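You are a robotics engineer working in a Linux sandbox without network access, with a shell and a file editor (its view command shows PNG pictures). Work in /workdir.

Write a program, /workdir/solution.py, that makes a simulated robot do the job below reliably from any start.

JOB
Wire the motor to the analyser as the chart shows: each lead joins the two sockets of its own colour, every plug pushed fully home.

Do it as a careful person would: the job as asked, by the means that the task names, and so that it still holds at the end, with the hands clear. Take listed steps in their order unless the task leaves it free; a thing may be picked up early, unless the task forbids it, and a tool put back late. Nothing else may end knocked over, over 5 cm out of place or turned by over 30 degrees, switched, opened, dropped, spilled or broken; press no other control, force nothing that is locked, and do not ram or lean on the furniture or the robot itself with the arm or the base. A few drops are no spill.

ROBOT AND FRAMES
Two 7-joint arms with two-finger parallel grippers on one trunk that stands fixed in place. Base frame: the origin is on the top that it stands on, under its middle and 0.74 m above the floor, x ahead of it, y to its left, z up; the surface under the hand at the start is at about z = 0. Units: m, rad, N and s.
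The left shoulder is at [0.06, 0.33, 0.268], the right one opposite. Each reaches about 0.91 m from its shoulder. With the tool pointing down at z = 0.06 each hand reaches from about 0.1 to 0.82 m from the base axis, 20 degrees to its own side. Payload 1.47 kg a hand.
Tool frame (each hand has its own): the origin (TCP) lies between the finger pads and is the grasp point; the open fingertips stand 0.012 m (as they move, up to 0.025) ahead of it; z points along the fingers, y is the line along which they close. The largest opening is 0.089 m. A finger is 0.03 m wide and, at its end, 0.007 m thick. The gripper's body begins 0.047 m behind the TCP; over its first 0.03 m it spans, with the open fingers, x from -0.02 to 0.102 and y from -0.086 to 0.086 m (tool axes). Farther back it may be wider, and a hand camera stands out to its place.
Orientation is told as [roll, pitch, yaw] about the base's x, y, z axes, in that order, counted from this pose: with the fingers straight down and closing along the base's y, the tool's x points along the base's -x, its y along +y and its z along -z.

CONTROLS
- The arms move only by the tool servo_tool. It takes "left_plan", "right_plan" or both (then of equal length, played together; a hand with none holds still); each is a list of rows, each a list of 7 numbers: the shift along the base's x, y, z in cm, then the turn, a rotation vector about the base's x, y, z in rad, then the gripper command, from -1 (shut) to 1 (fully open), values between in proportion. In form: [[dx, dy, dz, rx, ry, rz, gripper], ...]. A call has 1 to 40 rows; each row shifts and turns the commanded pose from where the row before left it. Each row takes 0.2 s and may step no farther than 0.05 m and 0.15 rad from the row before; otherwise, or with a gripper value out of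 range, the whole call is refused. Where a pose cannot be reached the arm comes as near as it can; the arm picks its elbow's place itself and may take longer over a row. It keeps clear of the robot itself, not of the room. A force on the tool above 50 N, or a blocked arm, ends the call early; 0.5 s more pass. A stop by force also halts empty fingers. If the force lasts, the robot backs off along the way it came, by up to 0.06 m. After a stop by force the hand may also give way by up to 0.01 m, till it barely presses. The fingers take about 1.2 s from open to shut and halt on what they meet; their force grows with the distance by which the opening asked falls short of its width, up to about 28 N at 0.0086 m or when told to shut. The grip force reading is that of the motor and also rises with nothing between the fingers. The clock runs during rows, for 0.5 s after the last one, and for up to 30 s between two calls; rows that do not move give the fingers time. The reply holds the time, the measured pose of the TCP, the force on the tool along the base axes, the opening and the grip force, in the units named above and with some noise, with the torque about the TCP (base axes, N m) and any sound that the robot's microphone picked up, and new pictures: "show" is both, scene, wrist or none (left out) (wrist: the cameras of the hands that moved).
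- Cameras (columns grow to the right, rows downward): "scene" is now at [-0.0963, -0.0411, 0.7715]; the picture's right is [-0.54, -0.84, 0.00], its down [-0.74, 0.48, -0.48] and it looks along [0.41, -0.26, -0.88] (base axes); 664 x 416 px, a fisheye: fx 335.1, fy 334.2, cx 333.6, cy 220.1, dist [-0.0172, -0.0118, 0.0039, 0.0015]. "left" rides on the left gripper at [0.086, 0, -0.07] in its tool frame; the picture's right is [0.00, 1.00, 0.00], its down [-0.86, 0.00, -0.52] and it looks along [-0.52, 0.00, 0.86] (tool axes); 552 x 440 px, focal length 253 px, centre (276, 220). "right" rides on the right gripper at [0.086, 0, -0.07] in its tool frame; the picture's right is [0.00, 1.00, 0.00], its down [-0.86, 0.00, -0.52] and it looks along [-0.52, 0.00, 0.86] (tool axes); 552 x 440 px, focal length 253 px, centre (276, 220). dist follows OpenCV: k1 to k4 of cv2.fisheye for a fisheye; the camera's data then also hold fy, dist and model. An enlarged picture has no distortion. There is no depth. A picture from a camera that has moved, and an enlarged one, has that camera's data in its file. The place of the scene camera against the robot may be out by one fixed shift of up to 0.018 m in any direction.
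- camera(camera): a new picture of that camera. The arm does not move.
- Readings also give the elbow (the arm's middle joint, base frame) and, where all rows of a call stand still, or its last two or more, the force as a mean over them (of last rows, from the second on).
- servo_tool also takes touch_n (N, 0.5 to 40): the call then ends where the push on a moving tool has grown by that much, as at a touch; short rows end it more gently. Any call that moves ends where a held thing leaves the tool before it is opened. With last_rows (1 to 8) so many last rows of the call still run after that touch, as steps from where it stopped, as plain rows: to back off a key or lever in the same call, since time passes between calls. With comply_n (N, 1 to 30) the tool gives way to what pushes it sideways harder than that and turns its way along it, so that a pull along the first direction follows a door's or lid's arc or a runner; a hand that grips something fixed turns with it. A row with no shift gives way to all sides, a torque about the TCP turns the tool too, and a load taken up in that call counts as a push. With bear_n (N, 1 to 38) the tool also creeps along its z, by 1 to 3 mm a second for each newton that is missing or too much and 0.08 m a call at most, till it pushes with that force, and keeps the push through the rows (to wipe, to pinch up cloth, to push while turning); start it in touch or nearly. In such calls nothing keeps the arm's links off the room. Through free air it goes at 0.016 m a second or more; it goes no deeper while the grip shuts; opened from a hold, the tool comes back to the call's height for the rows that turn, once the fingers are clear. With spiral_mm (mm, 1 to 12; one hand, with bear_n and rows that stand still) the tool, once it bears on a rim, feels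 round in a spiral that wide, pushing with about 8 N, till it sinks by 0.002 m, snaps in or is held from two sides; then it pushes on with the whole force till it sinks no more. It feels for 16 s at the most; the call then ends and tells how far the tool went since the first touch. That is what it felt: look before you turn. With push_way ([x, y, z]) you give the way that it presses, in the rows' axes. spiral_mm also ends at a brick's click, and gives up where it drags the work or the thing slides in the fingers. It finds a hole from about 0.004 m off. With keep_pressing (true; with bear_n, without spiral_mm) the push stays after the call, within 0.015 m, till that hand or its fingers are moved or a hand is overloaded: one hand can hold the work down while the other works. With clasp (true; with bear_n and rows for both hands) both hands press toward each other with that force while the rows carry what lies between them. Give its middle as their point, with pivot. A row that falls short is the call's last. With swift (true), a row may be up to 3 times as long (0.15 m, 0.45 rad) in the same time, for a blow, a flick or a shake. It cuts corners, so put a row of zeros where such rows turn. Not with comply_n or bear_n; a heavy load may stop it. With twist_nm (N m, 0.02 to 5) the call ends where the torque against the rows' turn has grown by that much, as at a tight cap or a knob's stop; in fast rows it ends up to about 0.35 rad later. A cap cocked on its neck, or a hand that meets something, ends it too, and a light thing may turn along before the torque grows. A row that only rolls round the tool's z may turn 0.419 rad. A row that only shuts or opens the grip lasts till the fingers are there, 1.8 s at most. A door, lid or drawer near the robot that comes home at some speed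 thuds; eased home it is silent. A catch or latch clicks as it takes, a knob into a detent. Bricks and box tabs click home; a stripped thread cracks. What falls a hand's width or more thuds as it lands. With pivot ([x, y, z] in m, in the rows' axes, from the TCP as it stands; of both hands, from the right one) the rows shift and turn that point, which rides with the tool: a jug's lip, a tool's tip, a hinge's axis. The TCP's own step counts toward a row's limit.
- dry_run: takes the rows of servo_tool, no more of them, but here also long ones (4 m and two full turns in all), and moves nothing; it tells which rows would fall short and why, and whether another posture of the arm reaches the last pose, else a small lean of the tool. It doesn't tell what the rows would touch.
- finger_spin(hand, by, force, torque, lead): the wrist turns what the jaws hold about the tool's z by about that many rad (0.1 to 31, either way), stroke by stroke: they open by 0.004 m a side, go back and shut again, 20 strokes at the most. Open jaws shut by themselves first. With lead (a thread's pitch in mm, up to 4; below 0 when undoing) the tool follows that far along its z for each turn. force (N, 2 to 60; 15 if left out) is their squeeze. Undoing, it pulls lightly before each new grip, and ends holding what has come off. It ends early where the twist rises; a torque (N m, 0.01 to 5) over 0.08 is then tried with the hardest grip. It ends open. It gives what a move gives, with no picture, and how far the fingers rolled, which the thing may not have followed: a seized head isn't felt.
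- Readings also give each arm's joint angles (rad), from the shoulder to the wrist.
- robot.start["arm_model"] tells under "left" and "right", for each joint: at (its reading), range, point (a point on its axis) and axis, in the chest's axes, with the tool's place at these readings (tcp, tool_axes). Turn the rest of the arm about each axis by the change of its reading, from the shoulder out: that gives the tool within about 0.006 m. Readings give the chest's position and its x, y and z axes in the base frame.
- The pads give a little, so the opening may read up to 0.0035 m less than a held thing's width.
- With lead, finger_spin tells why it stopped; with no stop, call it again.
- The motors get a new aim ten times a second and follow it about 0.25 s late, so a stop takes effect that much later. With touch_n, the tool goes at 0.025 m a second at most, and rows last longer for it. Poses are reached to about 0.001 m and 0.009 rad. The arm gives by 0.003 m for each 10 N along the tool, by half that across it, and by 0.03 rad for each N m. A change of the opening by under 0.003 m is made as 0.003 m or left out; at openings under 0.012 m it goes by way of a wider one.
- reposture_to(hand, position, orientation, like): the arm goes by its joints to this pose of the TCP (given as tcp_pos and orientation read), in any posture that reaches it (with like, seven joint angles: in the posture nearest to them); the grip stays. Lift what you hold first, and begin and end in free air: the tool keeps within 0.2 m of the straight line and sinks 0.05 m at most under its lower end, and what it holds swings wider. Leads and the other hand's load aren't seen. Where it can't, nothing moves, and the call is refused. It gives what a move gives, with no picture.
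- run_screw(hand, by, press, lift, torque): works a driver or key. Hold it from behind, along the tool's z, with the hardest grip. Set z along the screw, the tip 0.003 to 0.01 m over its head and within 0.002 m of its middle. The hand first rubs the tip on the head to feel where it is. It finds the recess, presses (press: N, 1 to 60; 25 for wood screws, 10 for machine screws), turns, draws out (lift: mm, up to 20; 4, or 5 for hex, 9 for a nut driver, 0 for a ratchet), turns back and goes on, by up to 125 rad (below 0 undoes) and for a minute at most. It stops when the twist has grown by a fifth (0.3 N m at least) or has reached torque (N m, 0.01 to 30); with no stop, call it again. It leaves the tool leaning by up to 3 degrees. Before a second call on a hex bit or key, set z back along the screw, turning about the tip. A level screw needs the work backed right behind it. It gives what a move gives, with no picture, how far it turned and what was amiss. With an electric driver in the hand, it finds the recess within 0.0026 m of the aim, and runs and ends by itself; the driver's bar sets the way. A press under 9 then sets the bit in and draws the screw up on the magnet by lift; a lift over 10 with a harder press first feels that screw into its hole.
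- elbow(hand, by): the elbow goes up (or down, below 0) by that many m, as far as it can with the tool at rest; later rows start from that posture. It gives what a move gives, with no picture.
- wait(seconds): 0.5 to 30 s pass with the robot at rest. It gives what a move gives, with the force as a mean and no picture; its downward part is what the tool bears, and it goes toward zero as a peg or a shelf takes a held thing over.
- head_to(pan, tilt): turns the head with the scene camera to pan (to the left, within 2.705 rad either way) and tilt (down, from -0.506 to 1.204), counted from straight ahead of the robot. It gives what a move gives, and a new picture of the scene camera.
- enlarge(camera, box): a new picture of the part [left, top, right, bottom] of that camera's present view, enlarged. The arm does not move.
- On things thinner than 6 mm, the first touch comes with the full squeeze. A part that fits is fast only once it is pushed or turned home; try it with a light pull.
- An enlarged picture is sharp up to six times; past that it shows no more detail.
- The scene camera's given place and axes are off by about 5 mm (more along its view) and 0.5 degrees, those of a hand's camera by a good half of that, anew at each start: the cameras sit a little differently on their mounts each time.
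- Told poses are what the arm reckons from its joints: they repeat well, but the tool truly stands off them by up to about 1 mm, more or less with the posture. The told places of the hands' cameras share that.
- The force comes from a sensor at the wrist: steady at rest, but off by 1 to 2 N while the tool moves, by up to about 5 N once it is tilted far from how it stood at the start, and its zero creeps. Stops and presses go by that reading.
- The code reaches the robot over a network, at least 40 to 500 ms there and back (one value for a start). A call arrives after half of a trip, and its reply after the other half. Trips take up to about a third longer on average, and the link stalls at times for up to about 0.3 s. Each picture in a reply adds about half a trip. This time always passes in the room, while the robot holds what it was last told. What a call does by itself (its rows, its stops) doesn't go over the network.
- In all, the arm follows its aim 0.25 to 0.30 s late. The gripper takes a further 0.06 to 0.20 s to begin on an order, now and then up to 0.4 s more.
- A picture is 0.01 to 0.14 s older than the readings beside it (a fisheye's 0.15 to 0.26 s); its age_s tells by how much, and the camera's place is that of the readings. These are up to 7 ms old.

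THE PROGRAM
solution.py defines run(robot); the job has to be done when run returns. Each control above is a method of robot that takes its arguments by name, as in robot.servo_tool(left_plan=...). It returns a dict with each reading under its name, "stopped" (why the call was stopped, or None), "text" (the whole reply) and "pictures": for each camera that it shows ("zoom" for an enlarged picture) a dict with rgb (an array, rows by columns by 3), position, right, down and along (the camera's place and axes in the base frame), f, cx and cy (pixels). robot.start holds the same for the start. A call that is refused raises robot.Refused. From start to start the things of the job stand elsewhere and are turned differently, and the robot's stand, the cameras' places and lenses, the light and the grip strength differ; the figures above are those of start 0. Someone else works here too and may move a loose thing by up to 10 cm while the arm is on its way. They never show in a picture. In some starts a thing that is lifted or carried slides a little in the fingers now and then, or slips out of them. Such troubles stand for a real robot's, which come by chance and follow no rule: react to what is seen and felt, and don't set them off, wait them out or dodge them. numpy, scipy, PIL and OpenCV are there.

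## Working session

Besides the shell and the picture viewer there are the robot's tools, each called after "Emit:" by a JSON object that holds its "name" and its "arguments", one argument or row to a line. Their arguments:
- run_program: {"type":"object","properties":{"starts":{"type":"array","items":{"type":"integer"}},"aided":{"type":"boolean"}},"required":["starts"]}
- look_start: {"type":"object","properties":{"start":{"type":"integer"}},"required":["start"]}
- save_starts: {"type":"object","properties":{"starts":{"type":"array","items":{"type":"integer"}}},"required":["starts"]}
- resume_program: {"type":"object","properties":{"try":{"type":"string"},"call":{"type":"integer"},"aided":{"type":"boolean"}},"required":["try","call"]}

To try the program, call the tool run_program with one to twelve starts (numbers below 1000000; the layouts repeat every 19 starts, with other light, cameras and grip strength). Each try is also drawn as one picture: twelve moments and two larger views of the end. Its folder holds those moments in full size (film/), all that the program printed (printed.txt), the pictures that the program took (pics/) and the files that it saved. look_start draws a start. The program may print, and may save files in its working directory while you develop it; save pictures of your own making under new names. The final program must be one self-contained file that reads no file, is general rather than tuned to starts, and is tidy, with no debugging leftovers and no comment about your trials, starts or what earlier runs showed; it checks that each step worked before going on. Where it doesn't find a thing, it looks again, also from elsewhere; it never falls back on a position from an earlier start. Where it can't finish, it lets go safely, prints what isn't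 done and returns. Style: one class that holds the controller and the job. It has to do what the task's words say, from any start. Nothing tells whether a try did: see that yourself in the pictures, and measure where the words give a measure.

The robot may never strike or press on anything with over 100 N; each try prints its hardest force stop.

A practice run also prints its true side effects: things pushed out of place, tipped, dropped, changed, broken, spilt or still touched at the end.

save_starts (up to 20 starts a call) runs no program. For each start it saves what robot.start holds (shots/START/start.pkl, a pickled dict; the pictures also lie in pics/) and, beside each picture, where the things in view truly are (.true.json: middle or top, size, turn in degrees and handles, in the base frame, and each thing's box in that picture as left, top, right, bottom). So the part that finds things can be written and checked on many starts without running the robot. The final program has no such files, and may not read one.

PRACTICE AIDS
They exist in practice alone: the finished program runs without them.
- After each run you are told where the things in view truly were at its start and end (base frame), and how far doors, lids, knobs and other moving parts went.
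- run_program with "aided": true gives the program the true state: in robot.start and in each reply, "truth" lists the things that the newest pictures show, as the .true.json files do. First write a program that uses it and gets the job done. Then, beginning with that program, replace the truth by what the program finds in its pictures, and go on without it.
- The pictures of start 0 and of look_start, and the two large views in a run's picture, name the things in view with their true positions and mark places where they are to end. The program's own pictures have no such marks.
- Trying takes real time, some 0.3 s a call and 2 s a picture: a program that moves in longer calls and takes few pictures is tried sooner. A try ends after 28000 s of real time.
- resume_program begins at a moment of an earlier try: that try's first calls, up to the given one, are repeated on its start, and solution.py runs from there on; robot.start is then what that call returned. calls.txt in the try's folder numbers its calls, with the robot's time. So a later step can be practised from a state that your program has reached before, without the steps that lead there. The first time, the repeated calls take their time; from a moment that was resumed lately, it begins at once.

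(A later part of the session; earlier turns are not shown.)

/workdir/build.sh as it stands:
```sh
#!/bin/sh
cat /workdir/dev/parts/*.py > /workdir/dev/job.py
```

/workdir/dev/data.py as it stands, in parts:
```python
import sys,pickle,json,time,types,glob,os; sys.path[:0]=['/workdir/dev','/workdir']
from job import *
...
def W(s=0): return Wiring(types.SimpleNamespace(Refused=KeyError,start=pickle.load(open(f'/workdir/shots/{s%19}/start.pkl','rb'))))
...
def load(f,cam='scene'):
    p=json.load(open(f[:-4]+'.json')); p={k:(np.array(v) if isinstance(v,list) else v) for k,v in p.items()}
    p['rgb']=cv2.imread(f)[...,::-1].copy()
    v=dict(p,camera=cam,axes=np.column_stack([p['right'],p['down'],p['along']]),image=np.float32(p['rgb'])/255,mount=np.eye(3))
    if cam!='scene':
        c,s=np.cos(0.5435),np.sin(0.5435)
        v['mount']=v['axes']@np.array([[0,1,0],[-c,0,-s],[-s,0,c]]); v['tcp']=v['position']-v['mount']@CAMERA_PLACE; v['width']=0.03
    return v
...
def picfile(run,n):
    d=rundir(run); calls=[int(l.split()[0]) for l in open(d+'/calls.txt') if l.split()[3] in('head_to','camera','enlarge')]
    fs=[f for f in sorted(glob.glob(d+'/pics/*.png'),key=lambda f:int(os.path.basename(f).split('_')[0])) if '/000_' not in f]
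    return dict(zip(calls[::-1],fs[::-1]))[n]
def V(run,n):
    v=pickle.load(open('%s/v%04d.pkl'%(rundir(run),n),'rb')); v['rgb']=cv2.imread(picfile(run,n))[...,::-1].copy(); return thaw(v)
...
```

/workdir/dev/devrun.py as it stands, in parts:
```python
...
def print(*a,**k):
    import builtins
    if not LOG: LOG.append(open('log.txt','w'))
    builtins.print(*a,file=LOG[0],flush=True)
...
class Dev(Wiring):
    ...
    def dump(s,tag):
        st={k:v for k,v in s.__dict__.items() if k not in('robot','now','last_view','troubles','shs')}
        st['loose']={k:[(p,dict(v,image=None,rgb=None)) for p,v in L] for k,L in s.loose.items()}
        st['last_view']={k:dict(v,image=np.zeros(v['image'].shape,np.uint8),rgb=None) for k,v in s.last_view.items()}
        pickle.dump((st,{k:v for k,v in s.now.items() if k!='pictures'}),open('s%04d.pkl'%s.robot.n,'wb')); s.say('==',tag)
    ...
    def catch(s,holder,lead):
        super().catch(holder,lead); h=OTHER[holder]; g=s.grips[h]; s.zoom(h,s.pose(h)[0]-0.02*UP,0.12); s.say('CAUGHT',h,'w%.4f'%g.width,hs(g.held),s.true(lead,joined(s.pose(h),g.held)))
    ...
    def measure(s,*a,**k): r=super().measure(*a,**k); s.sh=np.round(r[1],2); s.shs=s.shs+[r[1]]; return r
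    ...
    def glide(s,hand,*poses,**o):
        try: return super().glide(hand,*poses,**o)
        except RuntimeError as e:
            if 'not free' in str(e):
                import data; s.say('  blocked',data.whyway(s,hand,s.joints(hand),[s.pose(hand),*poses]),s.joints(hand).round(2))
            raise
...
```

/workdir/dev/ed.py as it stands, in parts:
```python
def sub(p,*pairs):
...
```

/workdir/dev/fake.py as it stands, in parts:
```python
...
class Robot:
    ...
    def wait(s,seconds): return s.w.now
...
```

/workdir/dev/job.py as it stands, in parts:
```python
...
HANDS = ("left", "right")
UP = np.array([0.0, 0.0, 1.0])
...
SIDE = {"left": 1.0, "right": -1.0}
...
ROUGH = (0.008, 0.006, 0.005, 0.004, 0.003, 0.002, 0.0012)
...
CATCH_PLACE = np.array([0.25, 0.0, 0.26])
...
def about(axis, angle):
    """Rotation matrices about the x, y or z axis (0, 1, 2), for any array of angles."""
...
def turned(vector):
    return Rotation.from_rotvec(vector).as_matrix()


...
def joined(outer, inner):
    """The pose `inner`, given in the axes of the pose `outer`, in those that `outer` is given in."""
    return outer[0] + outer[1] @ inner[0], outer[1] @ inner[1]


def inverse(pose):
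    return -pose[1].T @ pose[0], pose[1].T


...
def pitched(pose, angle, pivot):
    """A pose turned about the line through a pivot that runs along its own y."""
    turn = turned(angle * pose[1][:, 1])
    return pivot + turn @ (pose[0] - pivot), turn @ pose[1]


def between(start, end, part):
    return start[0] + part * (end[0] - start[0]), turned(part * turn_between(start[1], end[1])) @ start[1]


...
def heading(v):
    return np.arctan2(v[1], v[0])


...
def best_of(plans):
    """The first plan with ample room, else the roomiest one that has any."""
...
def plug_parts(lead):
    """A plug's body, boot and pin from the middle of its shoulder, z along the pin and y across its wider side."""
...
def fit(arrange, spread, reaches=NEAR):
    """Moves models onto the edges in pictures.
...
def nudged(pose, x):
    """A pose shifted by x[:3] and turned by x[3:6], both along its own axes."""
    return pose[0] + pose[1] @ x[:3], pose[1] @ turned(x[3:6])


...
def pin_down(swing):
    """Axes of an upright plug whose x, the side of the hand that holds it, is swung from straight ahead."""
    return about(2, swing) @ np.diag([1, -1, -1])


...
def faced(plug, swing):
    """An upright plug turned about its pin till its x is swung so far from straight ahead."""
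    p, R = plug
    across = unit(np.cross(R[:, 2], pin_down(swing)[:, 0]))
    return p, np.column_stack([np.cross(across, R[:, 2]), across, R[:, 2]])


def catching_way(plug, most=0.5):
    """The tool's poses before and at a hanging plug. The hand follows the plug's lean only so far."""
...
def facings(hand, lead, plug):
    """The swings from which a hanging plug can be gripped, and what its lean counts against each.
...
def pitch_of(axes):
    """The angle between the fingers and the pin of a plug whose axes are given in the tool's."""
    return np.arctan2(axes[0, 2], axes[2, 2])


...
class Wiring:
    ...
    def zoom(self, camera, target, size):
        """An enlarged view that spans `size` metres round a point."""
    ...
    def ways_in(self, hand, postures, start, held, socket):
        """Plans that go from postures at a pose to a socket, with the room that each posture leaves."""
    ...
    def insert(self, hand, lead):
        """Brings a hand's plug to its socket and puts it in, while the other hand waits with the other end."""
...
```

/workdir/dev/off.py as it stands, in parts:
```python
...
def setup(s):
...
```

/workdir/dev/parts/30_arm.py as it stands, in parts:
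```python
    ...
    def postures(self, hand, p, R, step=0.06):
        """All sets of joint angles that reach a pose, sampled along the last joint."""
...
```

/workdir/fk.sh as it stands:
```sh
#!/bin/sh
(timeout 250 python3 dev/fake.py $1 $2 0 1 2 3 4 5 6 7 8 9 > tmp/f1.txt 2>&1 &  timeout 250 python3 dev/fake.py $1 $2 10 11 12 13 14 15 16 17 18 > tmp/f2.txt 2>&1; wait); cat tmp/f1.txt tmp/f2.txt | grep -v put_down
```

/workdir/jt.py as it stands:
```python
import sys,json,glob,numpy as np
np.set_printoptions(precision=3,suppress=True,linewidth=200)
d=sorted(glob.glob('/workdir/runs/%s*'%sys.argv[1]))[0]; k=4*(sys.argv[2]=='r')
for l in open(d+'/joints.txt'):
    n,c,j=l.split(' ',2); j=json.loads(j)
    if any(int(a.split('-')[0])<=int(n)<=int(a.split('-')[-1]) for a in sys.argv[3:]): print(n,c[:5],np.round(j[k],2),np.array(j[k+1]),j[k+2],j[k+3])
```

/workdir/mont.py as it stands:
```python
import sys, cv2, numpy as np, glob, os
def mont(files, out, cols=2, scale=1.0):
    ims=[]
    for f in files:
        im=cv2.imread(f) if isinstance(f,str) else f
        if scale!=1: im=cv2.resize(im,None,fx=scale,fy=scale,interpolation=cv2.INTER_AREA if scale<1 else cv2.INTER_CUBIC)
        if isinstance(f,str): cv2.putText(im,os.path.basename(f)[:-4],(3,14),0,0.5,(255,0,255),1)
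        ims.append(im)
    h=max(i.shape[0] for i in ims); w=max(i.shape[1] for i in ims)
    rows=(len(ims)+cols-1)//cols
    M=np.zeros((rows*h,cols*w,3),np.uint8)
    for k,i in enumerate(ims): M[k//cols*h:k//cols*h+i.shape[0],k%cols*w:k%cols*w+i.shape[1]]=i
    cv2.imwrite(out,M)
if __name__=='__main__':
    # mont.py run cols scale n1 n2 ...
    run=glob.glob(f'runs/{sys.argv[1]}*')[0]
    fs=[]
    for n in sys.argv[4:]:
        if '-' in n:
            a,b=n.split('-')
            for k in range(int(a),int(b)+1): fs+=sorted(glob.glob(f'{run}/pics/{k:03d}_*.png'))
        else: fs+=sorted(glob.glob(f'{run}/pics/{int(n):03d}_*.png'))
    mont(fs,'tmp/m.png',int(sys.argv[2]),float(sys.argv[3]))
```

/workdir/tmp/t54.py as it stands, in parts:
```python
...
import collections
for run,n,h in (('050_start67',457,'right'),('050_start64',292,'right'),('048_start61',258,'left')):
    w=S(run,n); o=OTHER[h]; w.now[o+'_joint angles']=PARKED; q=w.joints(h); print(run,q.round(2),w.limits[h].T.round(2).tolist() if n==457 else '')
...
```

View /workdir/tmp/m.png

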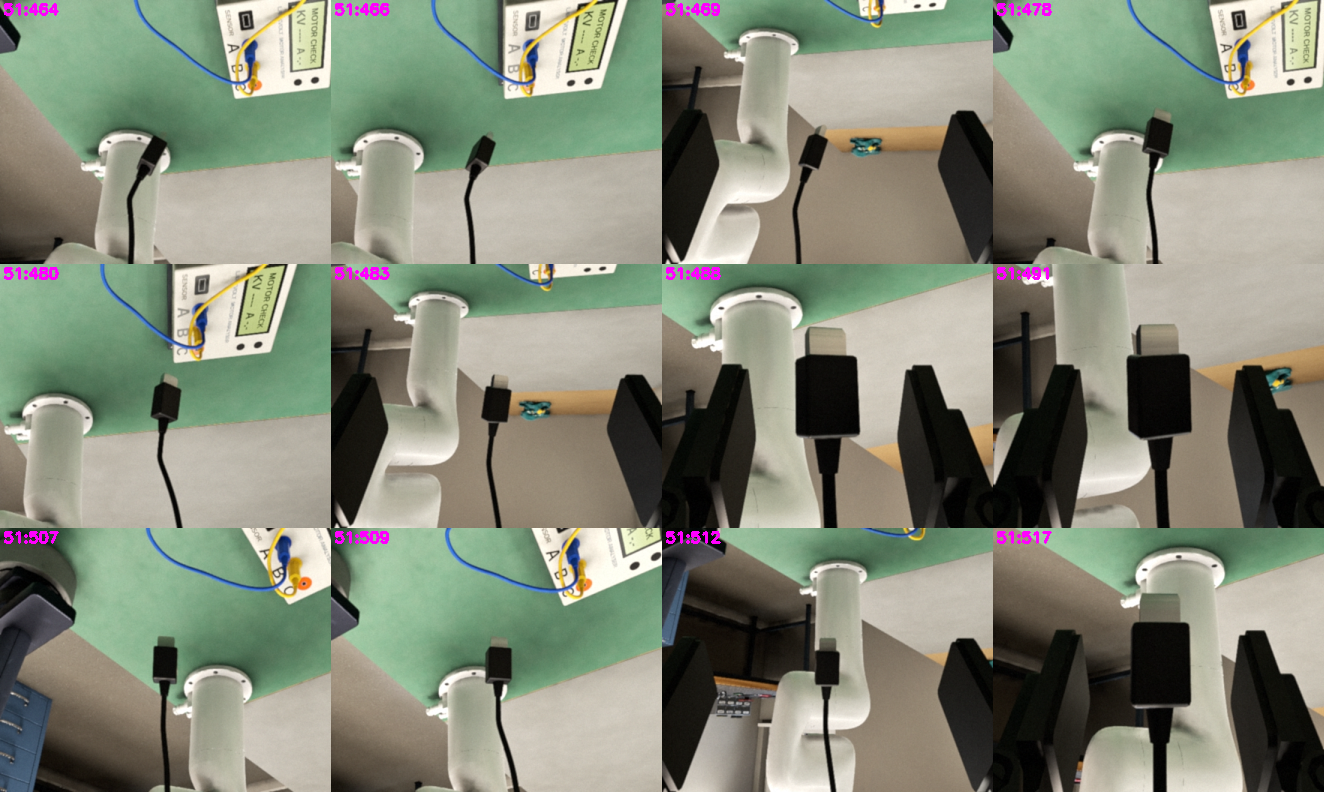

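```bash
cd /workdir && cat > tmp/a.py <<'E'
import sys; sys.path.insert(0,'/workdir/dev')
from data import *
ims=[]
for run,n in (('051',488),('051',491),('051',517),('051',574),('051',618),('051',674),('050_start67',436),('050_start67',485)):
    im=cv2.imread(picfile(run,n)); im=(255*(im/255.)**0.5).astype(np.uint8)[60:400,130:430]
    cv2.putText(im,'%s:%d'%(run[:3],n),(3,14),0,0.5,(255,0,255),2); ims.append(im)
mont(ims,'/workdir/tmp/m.png',4,1)
E
python3 tmp/a.py; python3 jt.py 051 r 575-577; python3 jt.py 051 l 675-677
```

```text
575 servo [ 0.52  0.07 -0.07  2.08  0.94  1.87  1.53] [ 0.255 -0.004  0.304] [-1.4, 0.3, -0.7] 0.03
576 servo [ 0.52  0.07 -0.07  2.08  0.94  1.87  1.53] [ 0.255 -0.004  0.304] [-1.5, 0.3, -0.8] 0.0203
577 servo [ 0.58 -0.53  0.08  2.48  0.77  1.17  1.64] [ 0.253 -0.01   0.294] [-0.9, 0.2, -0.2] 0.0203
675 servo [ 0.12 -0.24  0.21  2.46  1.15  1.64  0.38] [0.26  0.02  0.293] [-0.2, -0.6, 0.2] 0.03
676 servo [ 0.12 -0.24  0.21  2.45  1.15  1.65  0.37] [0.26  0.02  0.293] [-0.5, -0.6, 0.3] 0.0196
677 servo [ 0.05 -0.66  0.44  2.54  1.09  1.35  1.19] [0.255 0.013 0.291] [-0.3, -0.6, 0.3] 0.0196
```

View /workdir/tmp/m.png

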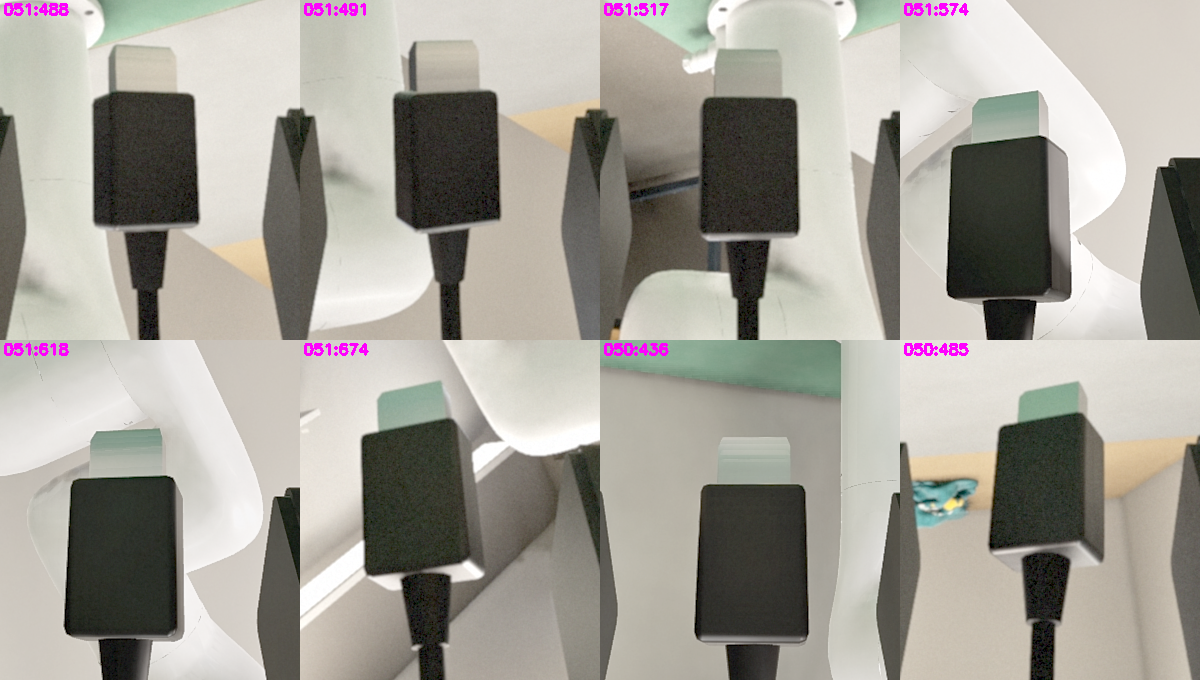

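```bash
cd /workdir && for d in runs/04[6-9]* runs/050*; do echo $d; awk '/==/{on=($4=="black")} on' $d/log.txt | grep -E "hanging|turning|CAUGHT|FAIL|PICKED|close" | sed -E "s/ t[0-9]+ / /; s/\| err \[[^]]*\]//; s/  +/ /g; s/\[0\.[0-9]+ +0\.[0-9]+ +0\.[0-9 ]+\]//" | cut -c1-100 | grep -v close; done | head -120
```

```text
runs/046_start41
runs/047_start57
#293 PICKED black [3.14 0.35 0.03] [('right', 0.0169)]
#308 hanging [ 8. 17. -14.] tilt19 to158 x63  true yaw64 tilt72
#323 FAIL Run the black plug is caught askew ['advance:1614', 'catch:1409']
#353 hanging [ 15. -15. 10.] tilt30 to64 x90  true yaw266 tilt60
#364 CAUGHT right w0.0172 [-12.5 0.0 30.4] b36.6 true yaw-74 tilt90
#393 hanging [33. 7. 15.] tilt44 to-68 x78  true yaw91 tilt47
#404 CAUGHT left w0.0169 [-7.6 0.0 33.9] b20.3 true yaw75 tilt73
runs/047_start59
#416 PICKED black [3.14 0. 0.03] [('right', 0.0171)]
#431 hanging NONE 
#440 hanging [-2. 23. 2.] tilt21 to179 x82  true yaw79 tilt68
#450 CAUGHT left w0.0171 [-11.7 0.0 29.9] b37.8 true yaw75 tilt89
#477 hanging [-48. 26. -11.] tilt19 to-17 x163  true yaw160 tilt71
#478 turning 0.00 -> -3.20
#494 hanging [32. -5. -3.] tilt20 to-165 x14  true yaw15 tilt69
#511 CAUGHT right w0.0168 [-10.1 0.0 32.0] b29.3 true yaw-74 tilt83
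runs/047_start61
runs/047_start62
#242 PICKED black [3.14 0. 0.03] [('left', 0.0167)]
#258 hanging [-19. -28. -5.] tilt6 to136 x73  true yaw254 tilt86
#259 turning 0.00 -> 0.36
#270 hanging [ -5. -28. -8.] tilt5 to148 x100  true yaw-81 tilt86
#280 CAUGHT right w0.0167 [-13.2 0.0 31.0] b38.0 true yaw-74 tilt89
#307 hanging [ 33. -17. -3.] tilt18 to-172 x8  true yaw7 tilt71
#308 turning 0.00 -> -0.77
#320 hanging [36. 24. -1.] tilt21 to-122 x61  true yaw61 tilt69
#331 CAUGHT left w0.0167 [-11.9 0.0 30.8] b36.3 true yaw74 tilt89
runs/048_start57
#441 PICKED black [ 0. -0.35 0.03] [('right', 0.0172)]
#456 hanging [ 0. 22. -10.] tilt19 to167 x67  true yaw65 tilt70
#466 CAUGHT left w0.0169 [-10.6 0.0 31.5] b34.7 true yaw75 tilt89
#493 hanging [19. 2. 10.] tilt27 to86 x118  true yaw-67 tilt64
#503 CAUGHT right w0.0172 [-10.2 0.0 30.4] b35.1 true yaw-74 tilt89
runs/048_start59
#227 PICKED black [3.14 0. 0.03] [('right', 0.0171)]
#242 hanging [ 12. 20. -10.] tilt5 to-175 x52  true yaw52 tilt85
#252 CAUGHT left w0.0168 [-10.9 0.0 31.1] b35.2 true yaw74 tilt89
#279 hanging [41. 17. 6.] tilt27 to123 x174  true yaw-14 tilt63
#280 turning 0.00 -> -0.79
#292 hanging [ 51. -28. 8.] tilt30 to69 x120  true yaw-68 tilt61
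#303 CAUGHT right w0.0171 [-11.8 0.0 31.1] b34.6 true yaw-74 tilt87
#451 FAIL Run the black plug does not find its socket ['advance:1627', 'insert:1557', 'enter:1518']
runs/048_start61
#217 PICKED black [3.14 0. 0.03] [('right', 0.0168)]
#232 hanging [11. 17. -8.] tilt5 to-49 x75  true yaw74 tilt85
#242 CAUGHT left w0.0168 [-11.2 0.0 30.5] b35.0 true yaw74 tilt90
#269 hanging [-9. 14. -0.] tilt20 to38 x36  true yaw219 tilt71
#270 turning 0.00 -> 0.40
#281 hanging [-35. 0. 1.] tilt21 to66 x60  true yaw245 tilt71
#298 CAUGHT right w0.0172 [-18.7 0.0 28.4] b41.7 true yaw-75 tilt79
#307 FAIL Run the arm fell short ['advance:1627', 'insert:1554', 'together:1308', 'carry:1296', 'gli
#311 FAIL Run the arm fell short ['advance:1627', 'insert:1554', 'together:1308', 'carry:1296', 'gli
#340 hanging [-38. 4. -1.] tilt19 to57 x51  true yaw235 tilt73
#353 CAUGHT right w0.0172 [-10.9 0.0 31.0] b35.0 true yaw-74 tilt87
runs/048_start62
#257 PICKED black [3.14 0. 0.03] [('left', 0.0167)]
#273 hanging [-18. -29. -6.] tilt5 to138 x73  true yaw254 tilt86
#274 turning 0.00 -> 0.37
#285 hanging [ -5. -27. -7.] tilt4 to150 x100  true yaw-80 tilt86
#295 CAUGHT right w0.0167 [-10.9 0.0 30.7] b34.8 true yaw-74 tilt89
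#322 hanging [20. -6. -6.] tilt21 to-166 x13  true yaw14 tilt69
#323 turning 0.00 -> -0.67
#335 hanging [40. 28. -5.] tilt21 to-125 x55  true yaw57 tilt70
#346 CAUGHT left w0.0172 [-11.1 0.0 30.1] b34.8 true yaw74 tilt90
#532 FAIL Run the black plug does not find its socket ['advance:1627', 'insert:1557', 'enter:1518']
#643 FAIL Run the black plug does not find its socket ['advance:1627', 'insert:1557', 'enter:1518']
#695 hanging [ 9. 31. 40.] tilt66 to-176 x76  true yaw31 tilt25
#696 turning 0.30 -> -1.93
#709 hanging [ 2. -44. 44.] tilt67 to30 x102  true yaw237 tilt23
#721 CAUGHT right w0.0172 [-10.8 0.0 30.0] b35.0 true yaw-74 tilt80
#868 FAIL Run the black plug does not find its socket ['advance:1627', 'insert:1557', 'enter:1518']
runs/049_start62
runs/050_start58
#221 PICKED black [ 0. -0.35 0.03] [('right', 0.0168)]
#236 hanging [19. 22. -7.] tilt4 to-40 x72  true yaw72 tilt86
#246 CAUGHT left w0.0168 [-10.8 0.0 30.5] b35.1 true yaw74 tilt90
#273 hanging [-19. 11. 2.] tilt27 to40 x44  true yaw223 tilt63
#274 turning 0.00 -> 0.40
#294 hanging [-31. -2. 3.] tilt29 to69 x69  true yaw251 tilt62
#295 turning 0.40 -> 0.80
#306 hanging [-27. -21. 4.] tilt30 to95 x101  true yaw-80 tilt62
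#317 CAUGHT right w0.0172 [-10.2 0.0 31.1] b34.3 true yaw-74 tilt90
runs/050_start64
#233 PICKED black [3.14 0. 0.03] [('left', 0.0171)]
#239 FAIL Ref it found no way there; nothing moved ['advance:1639', 'catch:1410', 'present:1368', 'g
#253 hanging [ -6. -23. -10.] tilt5 to54 x58  true yaw243 tilt86
#254 turning -0.60 -> 0.03
#266 hanging [ 6. -22. -10.] tilt5 to86 x112  true yaw-75 tilt87
#276 CAUGHT right w0.0168 [-11.2 0.0 30.8] b35.0 true yaw-75 tilt87
#305 hanging [ 8. 4. -6.] tilt20 to8 x1  true yaw187 tilt69
#306 turning -0.60 -> 0.40
#318 hanging [-37. 7. -4.] tilt20 to-58 x122  true yaw122 tilt69
#318 FAIL Run no free way for the arm ['advance:1639', 'catch:1416', 'get_ready:1256', 'travel:841']
#333 hanging [-36. 6. -3.] tilt23 to-63 x126  true yaw122 tilt69
#346 CAUGHT left w0.0171 [-8.7 0.0 32.9] b26.7 true yaw74 tilt83
#361 FAIL Run stopped in row 1 (left hand): the held thing left the tool; the commanded pose is now 
#383 hanging [-17. -7. -6.] tilt19 to-29 x149  true yaw149 tilt71
#384 turning 0.00 -> 0.40
#395 hanging [-35. 6. -5.] tilt21 to-63 x127  true yaw122 tilt70
#395 FAIL Run no free way for the arm ['advance:1639', 'catch:1416', 'get_ready:1256', 'travel:841']
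#410 hanging [ 3. 3. -10.] tilt18 to8 x180  true yaw186 tilt71
#411 turning -0.60 -> 0.40
#423 hanging [-37. 7. -6.] tilt19 to-61 x122  true yaw122 tilt70
#423 FAIL Run no free way for the arm ['advance:1639', 'catch:1416', 'get_ready:1256', 'travel:841']
#438 hanging [-36. 6. -6.] tilt23 to-65 x126  true yaw122 tilt70
#451 CAUGHT left w0.0171 [-8.2 0.0 32.6] b26.7 true yaw75 tilt85
runs/050_start67
#415 PICKED black [0. 0. 0.03] [('left', 0.0173)]
#431 hanging [ 7. -29. -11.] tilt3 to41 x103  true yaw-74 tilt87
#441 CAUGHT right w0.0167 [-11.3 0.0 31.6] b34.9 true yaw-74 tilt89
#468 hanging [-25. -15. 3.] tilt18 to-42 x155  true yaw150 tilt73
#469 turning 0.00 -> 0.40
#480 hanging [-36. 3. 4.] tilt21 to-66 x127  true yaw120 tilt72
#491 FAIL Run the fingers have not shut squarely on the hanging black plug ['advance:1639', 'catch:1
#506 hanging [ 2. 1. -2.] tilt15 to7 x177  true yaw185 tilt73
#507 turning -0.60 -> 0.40
#519 hanging [-36. 0. 1.] tilt20 to-64 x124  true yaw120 tilt72
#530 FAIL Run the fingers have not shut squarely on the hanging black plug ['advance:1639', 'catch:1
```

```bash
cd /workdir && sed -n 1,200p dev/fake.py | cut -c1-220
```

```text
"Kinematic stand-in for the robot, to test the planning offline."
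import sys,traceback; sys.path.insert(0,'/workdir/dev')
from off import *
class Robot:
    Refused=KeyError
    def __init__(s,w): s.w=w; s.n=0; s.far=0; s.big=0
    def note(s):
        w=s.w
        if all(w.grips.values()):
            a,b=(joined(w.pose(h),w.grips[h].held) for h in HANDS); s.far=max(s.far,np.linalg.norm(a[0]-0.034*a[1][:,2]-b[0]+0.034*b[1][:,2]))
        for h,g in w.grips.items():
            if g and w.lead and (w.lead,BLOCK[OTHER[h]]) in w.plugged:
                a=joined(w.pose(h),g.held); s.far=max(s.far,np.linalg.norm(a[0]-0.034*a[1][:,2]-w.socket_pose((w.lead,BLOCK[OTHER[h]]))[0]-0.034*UP))
    def servo_tool(s,left_plan=None,right_plan=None,**o):
        w=s.w; s.n+=1
        for h,rows in zip(HANDS,(left_plan,right_plan)):
            for r in rows or []:
                p,R=w.pose(h); q=w.follow(h,w.joints(h),p+np.array(r[:3])/100,turned(r[3:6])@R); put(w,h,np.clip(q,*w.limits[h].T)); s.note()
                w.now[h+'_width']=max((r[6]+1)/2*FULL_WIDTH,0.017 if w.lead=='black' else 0.013)
        w.now['stopped']=None; w.now['text']=''; return w.now
    def reposture_to(s,hand,position,orientation,like):
        s.big=max(s.big,np.abs(np.array(like)-s.w.joints(hand))[:6].max()); put(s.w,hand,like); s.n+=1; s.note(); s.w.now['stopped']=None; return s.w.now
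    def wait(s,seconds): return s.w.now
RANGES=[]; FS=1
class Fake(Wiring):
    lead=None
    def zoom(s,*a): return None
    def spot(s,views,lead,guess): return guess
    def search_for(s,lead): pass
    def guesses(s,*a): return [(CATCH_PLACE,np.eye(3))]
    def measure(s,*a,**k):
        h=[h for h in HANDS if s.grips[h]][0]; tool=s.pose(h); g=s.grips[h]
        if not hasattr(g,'off'):
            r=s.rnd; g.off=r.normal(0,0.02,3)*(1,1,0.3)+UP*0.035*(r.random()<0.3); g.R=turned(r.normal(0,0.08 if r.random()<0.7 else 0.3,3)*(1,1,0))@pin_down(r.normal(0,2.0 if g.chances>0 else 0.3))@about(1,-0.38*(g.chan
        Z=about(2,heading(tool[1][:,0]))
        return (free_end(tool,g.held)+Z@g.off,Z@g.R),[0.6,0.6,0.6]
    def turning_range(s,*a): r=super().turning_range(*a); RANGES.append(r); return r
    def close_in(s,hand,lead,plug,tool): return joined(inverse(s.pose(hand)),plug)
    def let_go(s,hand):
        super().let_go(hand); g=s.grips[OTHER[hand]]
        if g: g.__dict__.pop('off',0)
    def enter(s,hand,grip,socket,seat): s.glide(hand,joined(seat,inverse(grip.held)))
    def push_home(s,hand,grip,*a):
        if s.rnd.random()<s.flaky: grip.chances=0; raise RuntimeError('FLAKE')
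    def advance(s,lead): s.lead=lead; super().advance(lead)
    def attempt(s,step,*a):
        try: step(*a); return True
        except RuntimeError as e:
            s.fails.append('%s:%s[%s]%s'%(s.lead[:3],str(e)[:28],' '.join(f.name for f in traceback.extract_tb(e.__traceback__) if 'job.py' in f.filename and f.name not in('advance','glide','carry')),s.__dict__.pop('why'
    def glide(s,hand,*poses,**o):
        try: return super().glide(hand,*poses,**o)
        except RuntimeError as e: s.why=' '+hand[0]+' '+whyway(s,hand,s.joints(hand),[s.pose(hand),*poses]); raise
def fake(s,seed=0,flaky=0):
    w=setup(s); del w.travel; w.__class__=Fake; w.robot=Robot(w); w.rnd=np.random.default_rng(seed*100+s); w.fails=[]; w.flaky=flaky; w.now['stopped']=None
    return w
if __name__=='__main__':
    seed=int(sys.argv[1]); flaky=float(sys.argv[2])
    for s in map(int,sys.argv[3:]):
        w=fake(s,seed,flaky); t=time.time()
        for lead in (LEADS[::-1] if seed%2 else LEADS):
            for k in range(3):
                if w.open_sockets(lead) and w.setbacks[lead]<6:
                    for h in HANDS: w.attempt(w.park,h)
                    job.MOST_SETBACKS=6; w.wire(lead)
            w.loose[lead]=[]
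        print(s,'in',len(w.plugged),'calls',w.robot.n,'far %.3f big %.1f'%(w.robot.far,w.robot.big),'%.0fs'%(time.time()-t))
        for f in dict.fromkeys(w.fails):
            if 'FLAKE' not in f: print('    ',w.fails.count(f),f,flush=True)
```

```bash
cd /workdir && cat > tmp/a.py <<'E'
import sys,re; sys.path.insert(0,'/workdir/dev')
from data import *
cases=[]
for d in sorted(glob.glob('runs/04[7-9]*')+glob.glob('runs/05*')):
    run=d.split('/')[1]; lead=None; last=None
    Z=[int(l.split()[0]) for l in open(d+'/calls.txt') if l.split()[3]=='enlarge']
    for l in open(d+'/log.txt'):
        a=l.split()
        if len(a)>3 and a[2]=='==': lead=a[3]
        if lead!='black' or len(a)<3: continue
        if a[2]=='hanging' and 'NONE' not in l: last=int(a[0][1:])
        if a[2]=='close':
            n=int(a[0][1:]); cases.append((run,[z for z in Z if z<=last][-3:],[z for z in Z if last<z<=n][0]))
out=[]
w=W(0)
for run,far,near in cases:
    views=[V(run,n) for n in far]; close=V(run,near); lead='black'
    heights = CATCH_PLACE[2] + np.arange(-0.08, 0.08, 0.004)
    guesses = w.guesses(views[:2], lead, CATCH_PLACE, (0.09, 0.09), heights, (0.7, 1.1, 1.5), [])
    found = [w.measure(views, lead, (place, axes @ about(2, roll))) for place, axes in guesses[:2] for roll in np.arange(4) * np.pi / 4]
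    pose, shares = w.measure(views, lead, max(found, key=lambda f: sum(f[1]))[0], reaches=ROUGH)
    T=[t for t in close['truth'] if 'plug' in t['name'] and t['name'].startswith('sensor')]
    t=min(T,key=lambda t:np.linalg.norm(pose[0]-t['centre']))
    out.append((run,far,near,pose,t))
    print(run,near,'x%.0f'%(np.degrees(heading(pose[1][:,0]))%180),'true %.0f'%((t['yaw']+90)%180),'tilt %.0f/%.0f'%(np.degrees(np.arccos(-pose[1][2,2])),t['tilt']),np.round(shares,2))
pickle.dump(out,open('tmp/black_cases.pkl','wb'))
print(t)
E
python3 tmp/a.py
```

```text
047_start57 313 x66 true 64 tilt 17/18 [0.6  0.6  0.43]
047_start57 358 x90 true 86 tilt 30/30 [0.64 0.61 0.66]
047_start57 398 x78 true 91 tilt 43/43 [0.61 0.74 0.58]
047_start59 445 x84 true 79 tilt 21/22 [0.62 0.74 0.59]
047_start59 500 x14 true 15 tilt 20/21 [0.74 0.8  0.72]
047_start62 275 x99 true 99 tilt 5/4 [0.64 0.62 0.74]
047_start62 325 x60 true 61 tilt 21/21 [0.59 0.68 0.65]
048_start57 461 x67 true 65 tilt 19/20 [0.71 0.55 0.41]
048_start57 498 x119 true 113 tilt 27/26 [0.72 0.53 0.57]
048_start59 247 x52 true 52 tilt 5/5 [0.62 0.58 0.63]
048_start59 297 x120 true 112 tilt 30/29 [0.67 0.72 0.76]
048_start61 237 x75 true 74 tilt 5/5 [0.62 0.65 0.53]
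048_start61 286 x60 true 63 tilt 21/18 [0.57 0.61 0.6 ]
048_start61 347 x51 true 55 tilt 19/17 [0.53 0.61 0.57]
048_start62 290 x100 true 100 tilt 4/4 [0.67 0.64 0.76]
048_start62 340 x55 true 57 tilt 21/20 [0.64 0.61 0.63]
048_start62 714 x102 true 57 tilt 67/67 [0.76 0.73 0.71]
050_start58 241 x72 true 72 tilt 4/4 [0.7  0.62 0.72]
050_start58 311 x101 true 100 tilt 30/28 [0.79 0.6  0.64]
050_start64 271 x112 true 105 tilt 5/3 [0.39 0.48 0.63]
050_start64 340 x126 true 122 tilt 23/21 [0.45 0.51 0.55]
050_start64 445 x126 true 122 tilt 24/20 [0.44 0.5  0.57]
050_start67 436 x103 true 106 tilt 3/3 [0.57 0.54 0.56]
050_start67 485 x127 true 120 tilt 21/18 [0.39 0.45 0.54]
050_start67 524 x124 true 120 tilt 20/18 [0.34 0.55 0.47]
050_start67 557 x120 true 119 tilt 21/19 [0.41 0.37 0.39]
050_start67 595 x126 true 119 tilt 20/18 [0.47 0.43 0.56]
050_start67 634 x98 true 92 tilt 20/19 [0.51 0.46 0.45]
050_start68 489 x100 true 98 tilt 5/4 [0.57 0.79 0.76]
050_start68 538 x48 true 55 tilt 34/30 [0.39 0.37 0.55]
050_start70 494 x81 true 85 tilt 6/4 [0.54 0.46 0.49]
050_start70 544 x130 true 125 tilt 34/32 [0.38 0.53 0.57]
051_start67 488 x71 true 49 tilt 12/18 [0.45 0.56 0.56]
051_start67 517 x56 true 50 tilt 17/18 [0.36 0.48 0.54]
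051_start67 574 x135 true 157 tilt 49/49 [0.79 0.55 0.65]
051_start67 618 x130 true 140 tilt 38/38 [0.69 0.79 0.67]
051_start67 674 x43 true 54 tilt 49/43 [0.51 0.47 0.39]
{'name': 'sensor plug', 'centre': [0.248, 0.005, 0.281], 'size': [0.017, 0.012, 0.043], 'yaw': 144.0, 'tilt': 43, 'foot_top_z': [0.26, 0.302]}
```

```bash
cd /workdir && cat > tmp/a.py <<'E'
import sys,re; sys.path.insert(0,'/workdir/dev')
from data import *
out=pickle.load(open('tmp/black_cases.pkl','rb'))
def face(R): return (np.degrees(heading(R[:,1]))+90)%180
def err(R,t): return (face(R)-t['yaw']-90+90)%180-90
parts=plug_parts('black')
E=[]
for run,far,near,plug,t in out:
    view=V(run,near); res=[]
    for roll in (-0.4,-0.2,0,0.2,0.4):
        P=(plug[0],plug[1]@about(2,roll))
        x,(share,)=fit(lambda x:[(view,parts,nudged(P,x))],[0.006,0.006,0.002,0.15,0.15,0.1],ROUGH[2:])
        res.append((share,err(nudged(P,x)[1],t)))
    b=max(res)
    print(run[:3],near,'far %4.0f'%err(plug[1],t),'best %4.0f'%b[1],' '.join('%.2f:%3.0f'%r for r in res))
E
python3 tmp/a.py
```

```text
047 313 far    1 best    0 0.69:  9 0.75:  6 0.76:  0 0.71: -9 0.70:-10
047 358 far   -2 best   -3 0.60: 12 0.62:  9 0.71: -3 0.68: -5 0.60: -9
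047 398 far    1 best    5 0.53: 23 0.66:  5 0.52: -9 0.65:  1 0.43:-11
047 445 far    4 best    1 0.58: 14 0.62: 11 0.76:  1 0.72: -4 0.69: -6
047 500 far   -1 best    4 0.70:  6 0.74:  4 0.73: -0 0.69: -7 0.63:-13
047 275 far    0 best    0 0.62: 13 0.66:  9 0.72:  0 0.67: -5 0.60:-10
047 325 far   -1 best   -0 0.66: 10 0.66:  8 0.76: -0 0.66: -8 0.64:-10
048 461 far    0 best   -4 0.65: 12 0.68: 10 0.75:  1 0.75: -4 0.72: -6
048 498 far   -0 best    0 0.58: 16 0.60: 11 0.73:  0 0.70: -2 0.60: -7
048 247 far    0 best   -0 0.64: 10 0.66:  8 0.74: -0 0.68: -8 0.66:-10
048 297 far   -0 best    3 0.60: 24 0.68:  3 0.63:  3 0.61:  1 0.58:-11
048 237 far    1 best    2 0.66: 13 0.68: 11 0.75:  2 0.70: -7 0.68: -9
048 286 far   -2 best   -1 0.64:  8 0.68:  5 0.77: -1 0.66: -7 0.57:-14
048 347 far   -4 best   -2 0.61:  5 0.62:  3 0.66: -2 0.58:-13 0.55:-16
048 290 far   -0 best    0 0.60: 12 0.65:  7 0.73:  0 0.61: -9 0.61:-12
048 340 far   -2 best   -1 0.65:  8 0.67:  6 0.74: -1 0.63:-10 0.63:-12
048 714 far   -2 best   -3 0.68: 12 0.72:  6 0.74: -3 0.73: -6 0.64: -5
050 241 far   -0 best    1 0.66: 11 0.67:  9 0.78:  1 0.67: -9 0.65:-12
050 311 far   -1 best   -0 0.64: 10 0.65:  8 0.78: -0 0.67: -8 0.64:-10
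050 271 far    7 best    3 0.55: 19 0.62: 13 0.77:  3 0.77:  2 0.67: -3
050 340 far    3 best    1 0.63: 17 0.64: 14 0.81:  1 0.81: -0 0.62: -9
050 445 far    3 best    1 0.63: 17 0.64: 14 0.82:  1 0.81: -0 0.62:-10
050 436 far   -3 best   -0 0.63:  8 0.66:  6 0.82: -0 0.61:-10 0.59:-14
050 485 far    5 best    4 0.60: 23 0.64: 14 0.68:  4 0.68: -0 0.64: -6
050 524 far    3 best    3 0.61: 21 0.64: 12 0.69:  3 0.68: -1 0.64: -5
050 557 far    1 best    2 0.62: 20 0.65: 10 0.70:  2 0.68: -2 0.61: -7
050 595 far    5 best   -0 0.59: 24 0.63: 14 0.68:  4 0.69: -0 0.61: -5
050 634 far    5 best    3 0.55: 19 0.55: 17 0.73:  3 0.67:  1 0.61: -7
050 489 far    2 best    1 0.58: 12 0.58: 10 0.72:  1 0.68: -6 0.59:-11
050 538 far   -4 best   -4 0.57:  0 0.65: -3 0.65: -4 0.50:-14 0.40:-18
050 494 far   -4 best    4 0.74:  6 0.76:  4 0.72: -0 0.62:-11 0.58:-14
050 544 far    3 best    1 0.52: 15 0.53: 12 0.71:  1 0.69:  3 0.67:  2
051 488 far   20 best    0 0.70: 44 0.60: 35 0.54: 21 0.70:  6 0.72:  0
051 517 far    5 best    2 0.54: 16 0.59: 12 0.69:  2 0.69:  0 0.66: -2
051 574 far    1 best    1 0.60: 19 0.61: 11 0.69:  1 0.65: -4 0.42:-17
051 618 far    2 best   -0 0.53: 23 0.69:  3 0.73: -0 0.72: -2 0.47:-19
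051 674 far    3 best    7 0.48: 18 0.55:  7 0.46:-10 0.49:-12 0.37:-19
```

```bash
cd /workdir && cat dev/off.py | cut -c1-200; cat dev/ed.py; cat > tmp/a.py <<'E'
import sys; sys.path.insert(0,'/workdir/dev')
from off import *
for s in range(19):
    w=setup(s); row=[]
    for hand in HANDS:
        for lead in ('black','blue'):
            r=[]
            for dp in (0,0.16,0.25,0.33):
                held=inverse((GRIP_PLACE,about(1,-SLANT-dp)))
                piv=np.array([0,0,-0.016]); T=pitched((GRIP_PLACE,about(1,-SLANT)),-dp,piv); held=inverse(T)
                easy=catching_way((CATCH_PLACE,pin_down(SIDE[hand]*1.3)))[1]
                Q=w.postures(hand,*easy,step=0.1)
                pl=best_of(w.ways_in(hand,Q,easy,held,(lead,BLOCK[hand])))
                r.append('%3.0f'%(pl.room*1000) if pl else '  -')
            row.append(''.join(r))
    print('%2d'%s,' |'.join(row),round(pitch_of(held[1])-SLANT,2))
E
python3 tmp/a.py
```

```text
import sys; sys.path.insert(0,'/workdir/dev')
from data import *
def setup(s):
    w=W(s); T=truth(s)
    rig=[t for t in T if t['name']=='motor test rig'][0]; ch=[t for t in T if t['name']=='wiring chart'][0]
    w.rig=(np.array(rig['centre'])*[1,1,0],about(2,np.radians(rig['yaw']+90)))
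    A=about(2,np.radians(ch['yaw']+90)); foot=np.array(ch['centre'])*[1,1,0]-A[:,0]*0.0965
    w.room=w.room[:3]+[box((-1,0.53,-1),(2,2,2)),box((0.7,-2,-1),(2,2,2)),box((0,-0.21,0),(0.1,0.21,0.283),foot,A@about(1,0.36))]
    w.now=dict(w.now)
    for h in HANDS: put(w,h,PARKED)
    for b in ROUND_SOCKETS:
        w.sockets.update({(l,b):y for l,y in zip(PHASES,ROUND_SOCKETS[b])}); w.sockets['black',b]=FLAT_SOCKETS[b]
    for t in T:
        if 'plug' in t['name']:
            lead=t['name'].split()[0].replace('sensor','black'); a=np.radians(t['yaw']+90); d=np.array([np.cos(a),np.sin(a),0])
            w.loose.setdefault(lead,[]).append(((np.r_[t['centre'][:2],0.0065]+d*(0.0125 if lead=='black' else 0.01),plug_axes(d)),None))
    def travel(h,q):
        if w.route(h,w.joints(h),q) is None: raise RuntimeError('no route')
        put(w,h,q)
    w.travel=travel
    return w
def put(w,h,q):
    p,R=w.forward(h,q); w.now[h+'_joint angles']=np.array(q); w.now[h+'_tcp_pos']=p; w.now[h+'_orientation']=Rotation.from_matrix(R@TOOL_DOWN).as_euler('xyz')
def sub(p,*pairs):
    p='/workdir/dev/parts/'+p.replace('.py','')+'.py' if not p.startswith('dev') else '/workdir/'+p
    s=open(p).read()
    for a,b in pairs:
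        if isinstance(a,tuple):
            i=s.index(a[0]); j=s.index(a[1],i) if a[1] else len(s); s=s[:i]+b+s[j:]
        else:
            assert s.count(a)==1,(p,a,s.count(a)); s=s.replace(a,b)
    open(p,'w').write(s)
 0  16 16  -  - | 22 13  9 10 | 15  6  -  - | 10 10  -  - 0.33
 1  11  -  -  - | 16  9 15 12 | 18  -  -  - | 16  0  -  - 0.33
 2  17 17  4  - | 25 16 13 12 | 16 17  -  - | 12 12  8  - 0.33
 3  24 19 12  9 | 25 16 13 10 | 31 19 15 12 | 31 19 15  9 0.33
 4  21 19 15 12 | 24 16 13 12 | 27 10 10  - | 13 12  9  6 0.33
 5  14 14  1  - | 12 10  4  - | 27  9 15  - | 30 16 15  6 0.33
 6  20 19 15 12 | 24 16 13 12 | 31 19 15 12 | 31 19 15 12 0.33
 7  22 19 14 10 | 25 16 13 12 | 31 19 13  9 | 31 19 12  9 0.33
 8  23 19 10  6 | 25 16 13 11 | 31 16 15  3 | 31 14 14  6 0.33
 9  17 17  -  - | 20 11  7 10 | 18 10  -  - | 14 12  -  - 0.33
10  21 19 11  7 | 25 16 13 10 | 31 18 15  5 | 31 17 15  6 0.33
11  22 19 15 12 | 25 16 13 12 | 31 19 15 12 | 31 19 15 12 0.33
12  20 19 10  6 | 24 13 13 12 | 31 19 14 10 | 31 19 15 12 0.33
13  19 10  6  - | 24 16 11  7 | 14 15  -  - | 17  8  8  - 0.33
14  22 19 14 10 | 25 13 13  6 | 31 19 15 12 | 31 19 15 12 0.33
15  13  4  -  - | 14  3  -  - | 11 11  -  - | 19 11  7  6 0.33
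16  22 13  9  - | 17  9  7  - | 30 19 10  6 | 31 19 15 10 0.33
17  21 19 15 12 | 25 16 13 12 | 30 19 15  9 | 31 14 14  6 0.33
18  25 14 13  0 | 25 15 13 10 | 28 12 12  - | 30 12 12  6 0.33
```

```bash
cd /workdir && cat > tmp/e.py <<'E'
import sys; sys.path.insert(0,'/workdir/dev')
from ed import sub
sub('16_plugs',('''        swings = SIDE[hand] * heading(plug[1][:, 0]) % np.pi + np.pi * np.arange(-1, 2)''',
'''        swings = SIDE[hand] * heading(plug[1][:, 1]) % np.pi + np.pi * np.arange(-2.5, 1)'''),
('''def pitch_of(axes):''','''def twist_between(tool, plug):
    """The turn about a flat plug's pin that brings a tool's pads square to its narrow sides."""
    x, y, _ = tool[1][:, 1] @ plug[1]
    return np.arctan(x / y) * plug[1][:, 2]


def pitch_of(axes):'''))
sub('10_geometry',(('def pitched(','def between('),'''def swivelled(pose, turn, pivot):
    return pivot + turned(turn) @ (pose[0] - pivot), turned(turn) @ pose[1]


def pitched(pose, angle, pivot):
    """A pose turned about the line through a pivot that runs along its own y."""
    return swivelled(pose, angle * pose[1][:, 1], pivot)


'''))
sub('55_plan',('for end in (-3.2, -2.6,','for end in (-4.8, -4.3, -3.8, -3.2, -2.6,'),
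('CATCH_PLACE + (0, 0.13 * SIDE[hand], 0.17)','CATCH_PLACE + (0.05, 0.13 * SIDE[hand], 0.17)'))
sub('58_lead',(('    def close_in(','    def catch('),'''    def between_fingers(self, hand, lead, plug):
        """The pose of a hanging plug as seen from close by, and the share of its outline that shows."""
        view, found = self.zoom(hand, plug[0] + 0.01 * UP, 0.1), []
        for roll in (0, 0.3, -0.3) if lead == "black" else (0,):
            start = plug[0], plug[1] @ about(2, roll)
            x, (share,) = fit(lambda x: [(view, plug_parts(lead), nudged(start, x))],
                              [0.006, 0.006, 0.002, 0.1, 0.1, 0.08], ROUGH[2:])
            found.append((nudged(start, x), share - 0.15 * abs(roll)))
        return max(found, key=lambda find: find[1])

    def close_in(self, hand, lead, plug, tool):
        """Sets the open fingers round a hanging plug, and gives its pose in the tool's axes.

        If the hand has pushed the cord, it is laid flatter.
        """
        self.opening[hand] = 0.045
        middle = plug[0] - 0.016 * plug[1][:, 2]
        for flatter in (0, 0.2, 0.2):
            tool = pitched(tool, -flatter, middle)
            self.glide(hand, tool, pace=0.005)
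            self.now = self.robot.wait(seconds=2)
            seen, share = self.between_fingers(hand, lead, plug)
            pushed = np.linalg.norm(np.cross(seen[0] - plug[0], plug[1][:, 2])) > 0.0045
            if share > 0.18 and not pushed:
                break
        if lead == "black" and share > 0.3 and np.linalg.norm(twist_between(tool, seen)) > 0.12:
            tool = swivelled(tool, twist_between(tool, seen), middle)
            self.glide(hand, tool, pace=0.005)
        if not (pushed and share > 0.3):
            seen = plug
        self.opening[hand] = 0.03
        self.glide(hand, (tool[0] + seen[0] - plug[0], tool[1]), pace=0.003)
        return joined(inverse(self.pose(hand)), seen)

'''))
E
python3 tmp/e.py && ./build.sh && cat > tmp/a.py <<'E'
import sys; sys.path.insert(0,'/workdir/dev')
from data import *
plug=(CATCH_PLACE,about(0,0.3)@about(1,0.5)@pin_down(1.0))
for hand in HANDS:
    sw,c=facings(hand,'black',plug); print(sw.round(2),c.round(2),[round(abs(faced(plug,SIDE[hand]*s)[1][:,0]@plug[1][:,0]),3) for s in sw])
tool=catching_way(faced(plug,1.4))[1]
t=twist_between(tool,plug); print(t, swivelled(tool,t,plug[0])[1][:,1]@plug[1])
E
python3 tmp/a.py; ./fk.sh 1 0 | grep -B1 "^  " | cut -c1-170
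```

```text
[-5.21 -2.06  1.08  4.22] [0. 0. 0. 0.] [np.float64(1.0), np.float64(1.0), np.float64(1.0), np.float64(1.0)]
[-7.36 -4.22 -1.08  2.06] [0. 0. 0. 0.] [np.float64(1.0), np.float64(1.0), np.float64(1.0), np.float64(1.0)]
[-0.131   0.0708 -0.229 ] [0. 1. 0.]
```

```bash
cd /workdir && ./fk.sh 2 0 | grep -B1 "^  " | cut -c1-170; cat > solution.py <<'E'
import sys; sys.path.insert(0,'/workdir/dev'); import devrun
def run(robot):
    devrun.go(robot,setbacks=8)
E
```

```text
5 in 8 calls 330 far 0.309 big 2.0 8s
     1 bla:the arm fell short[together] r q6:-18@1.0
--
16 in 8 calls 411 far 0.296 big 1.7 10s
     1 bla:the black plug is caught ask[catch]
--
18 in 8 calls 438 far 0.302 big 1.5 11s
     1 bla:the black plug is caught ask[catch]
```

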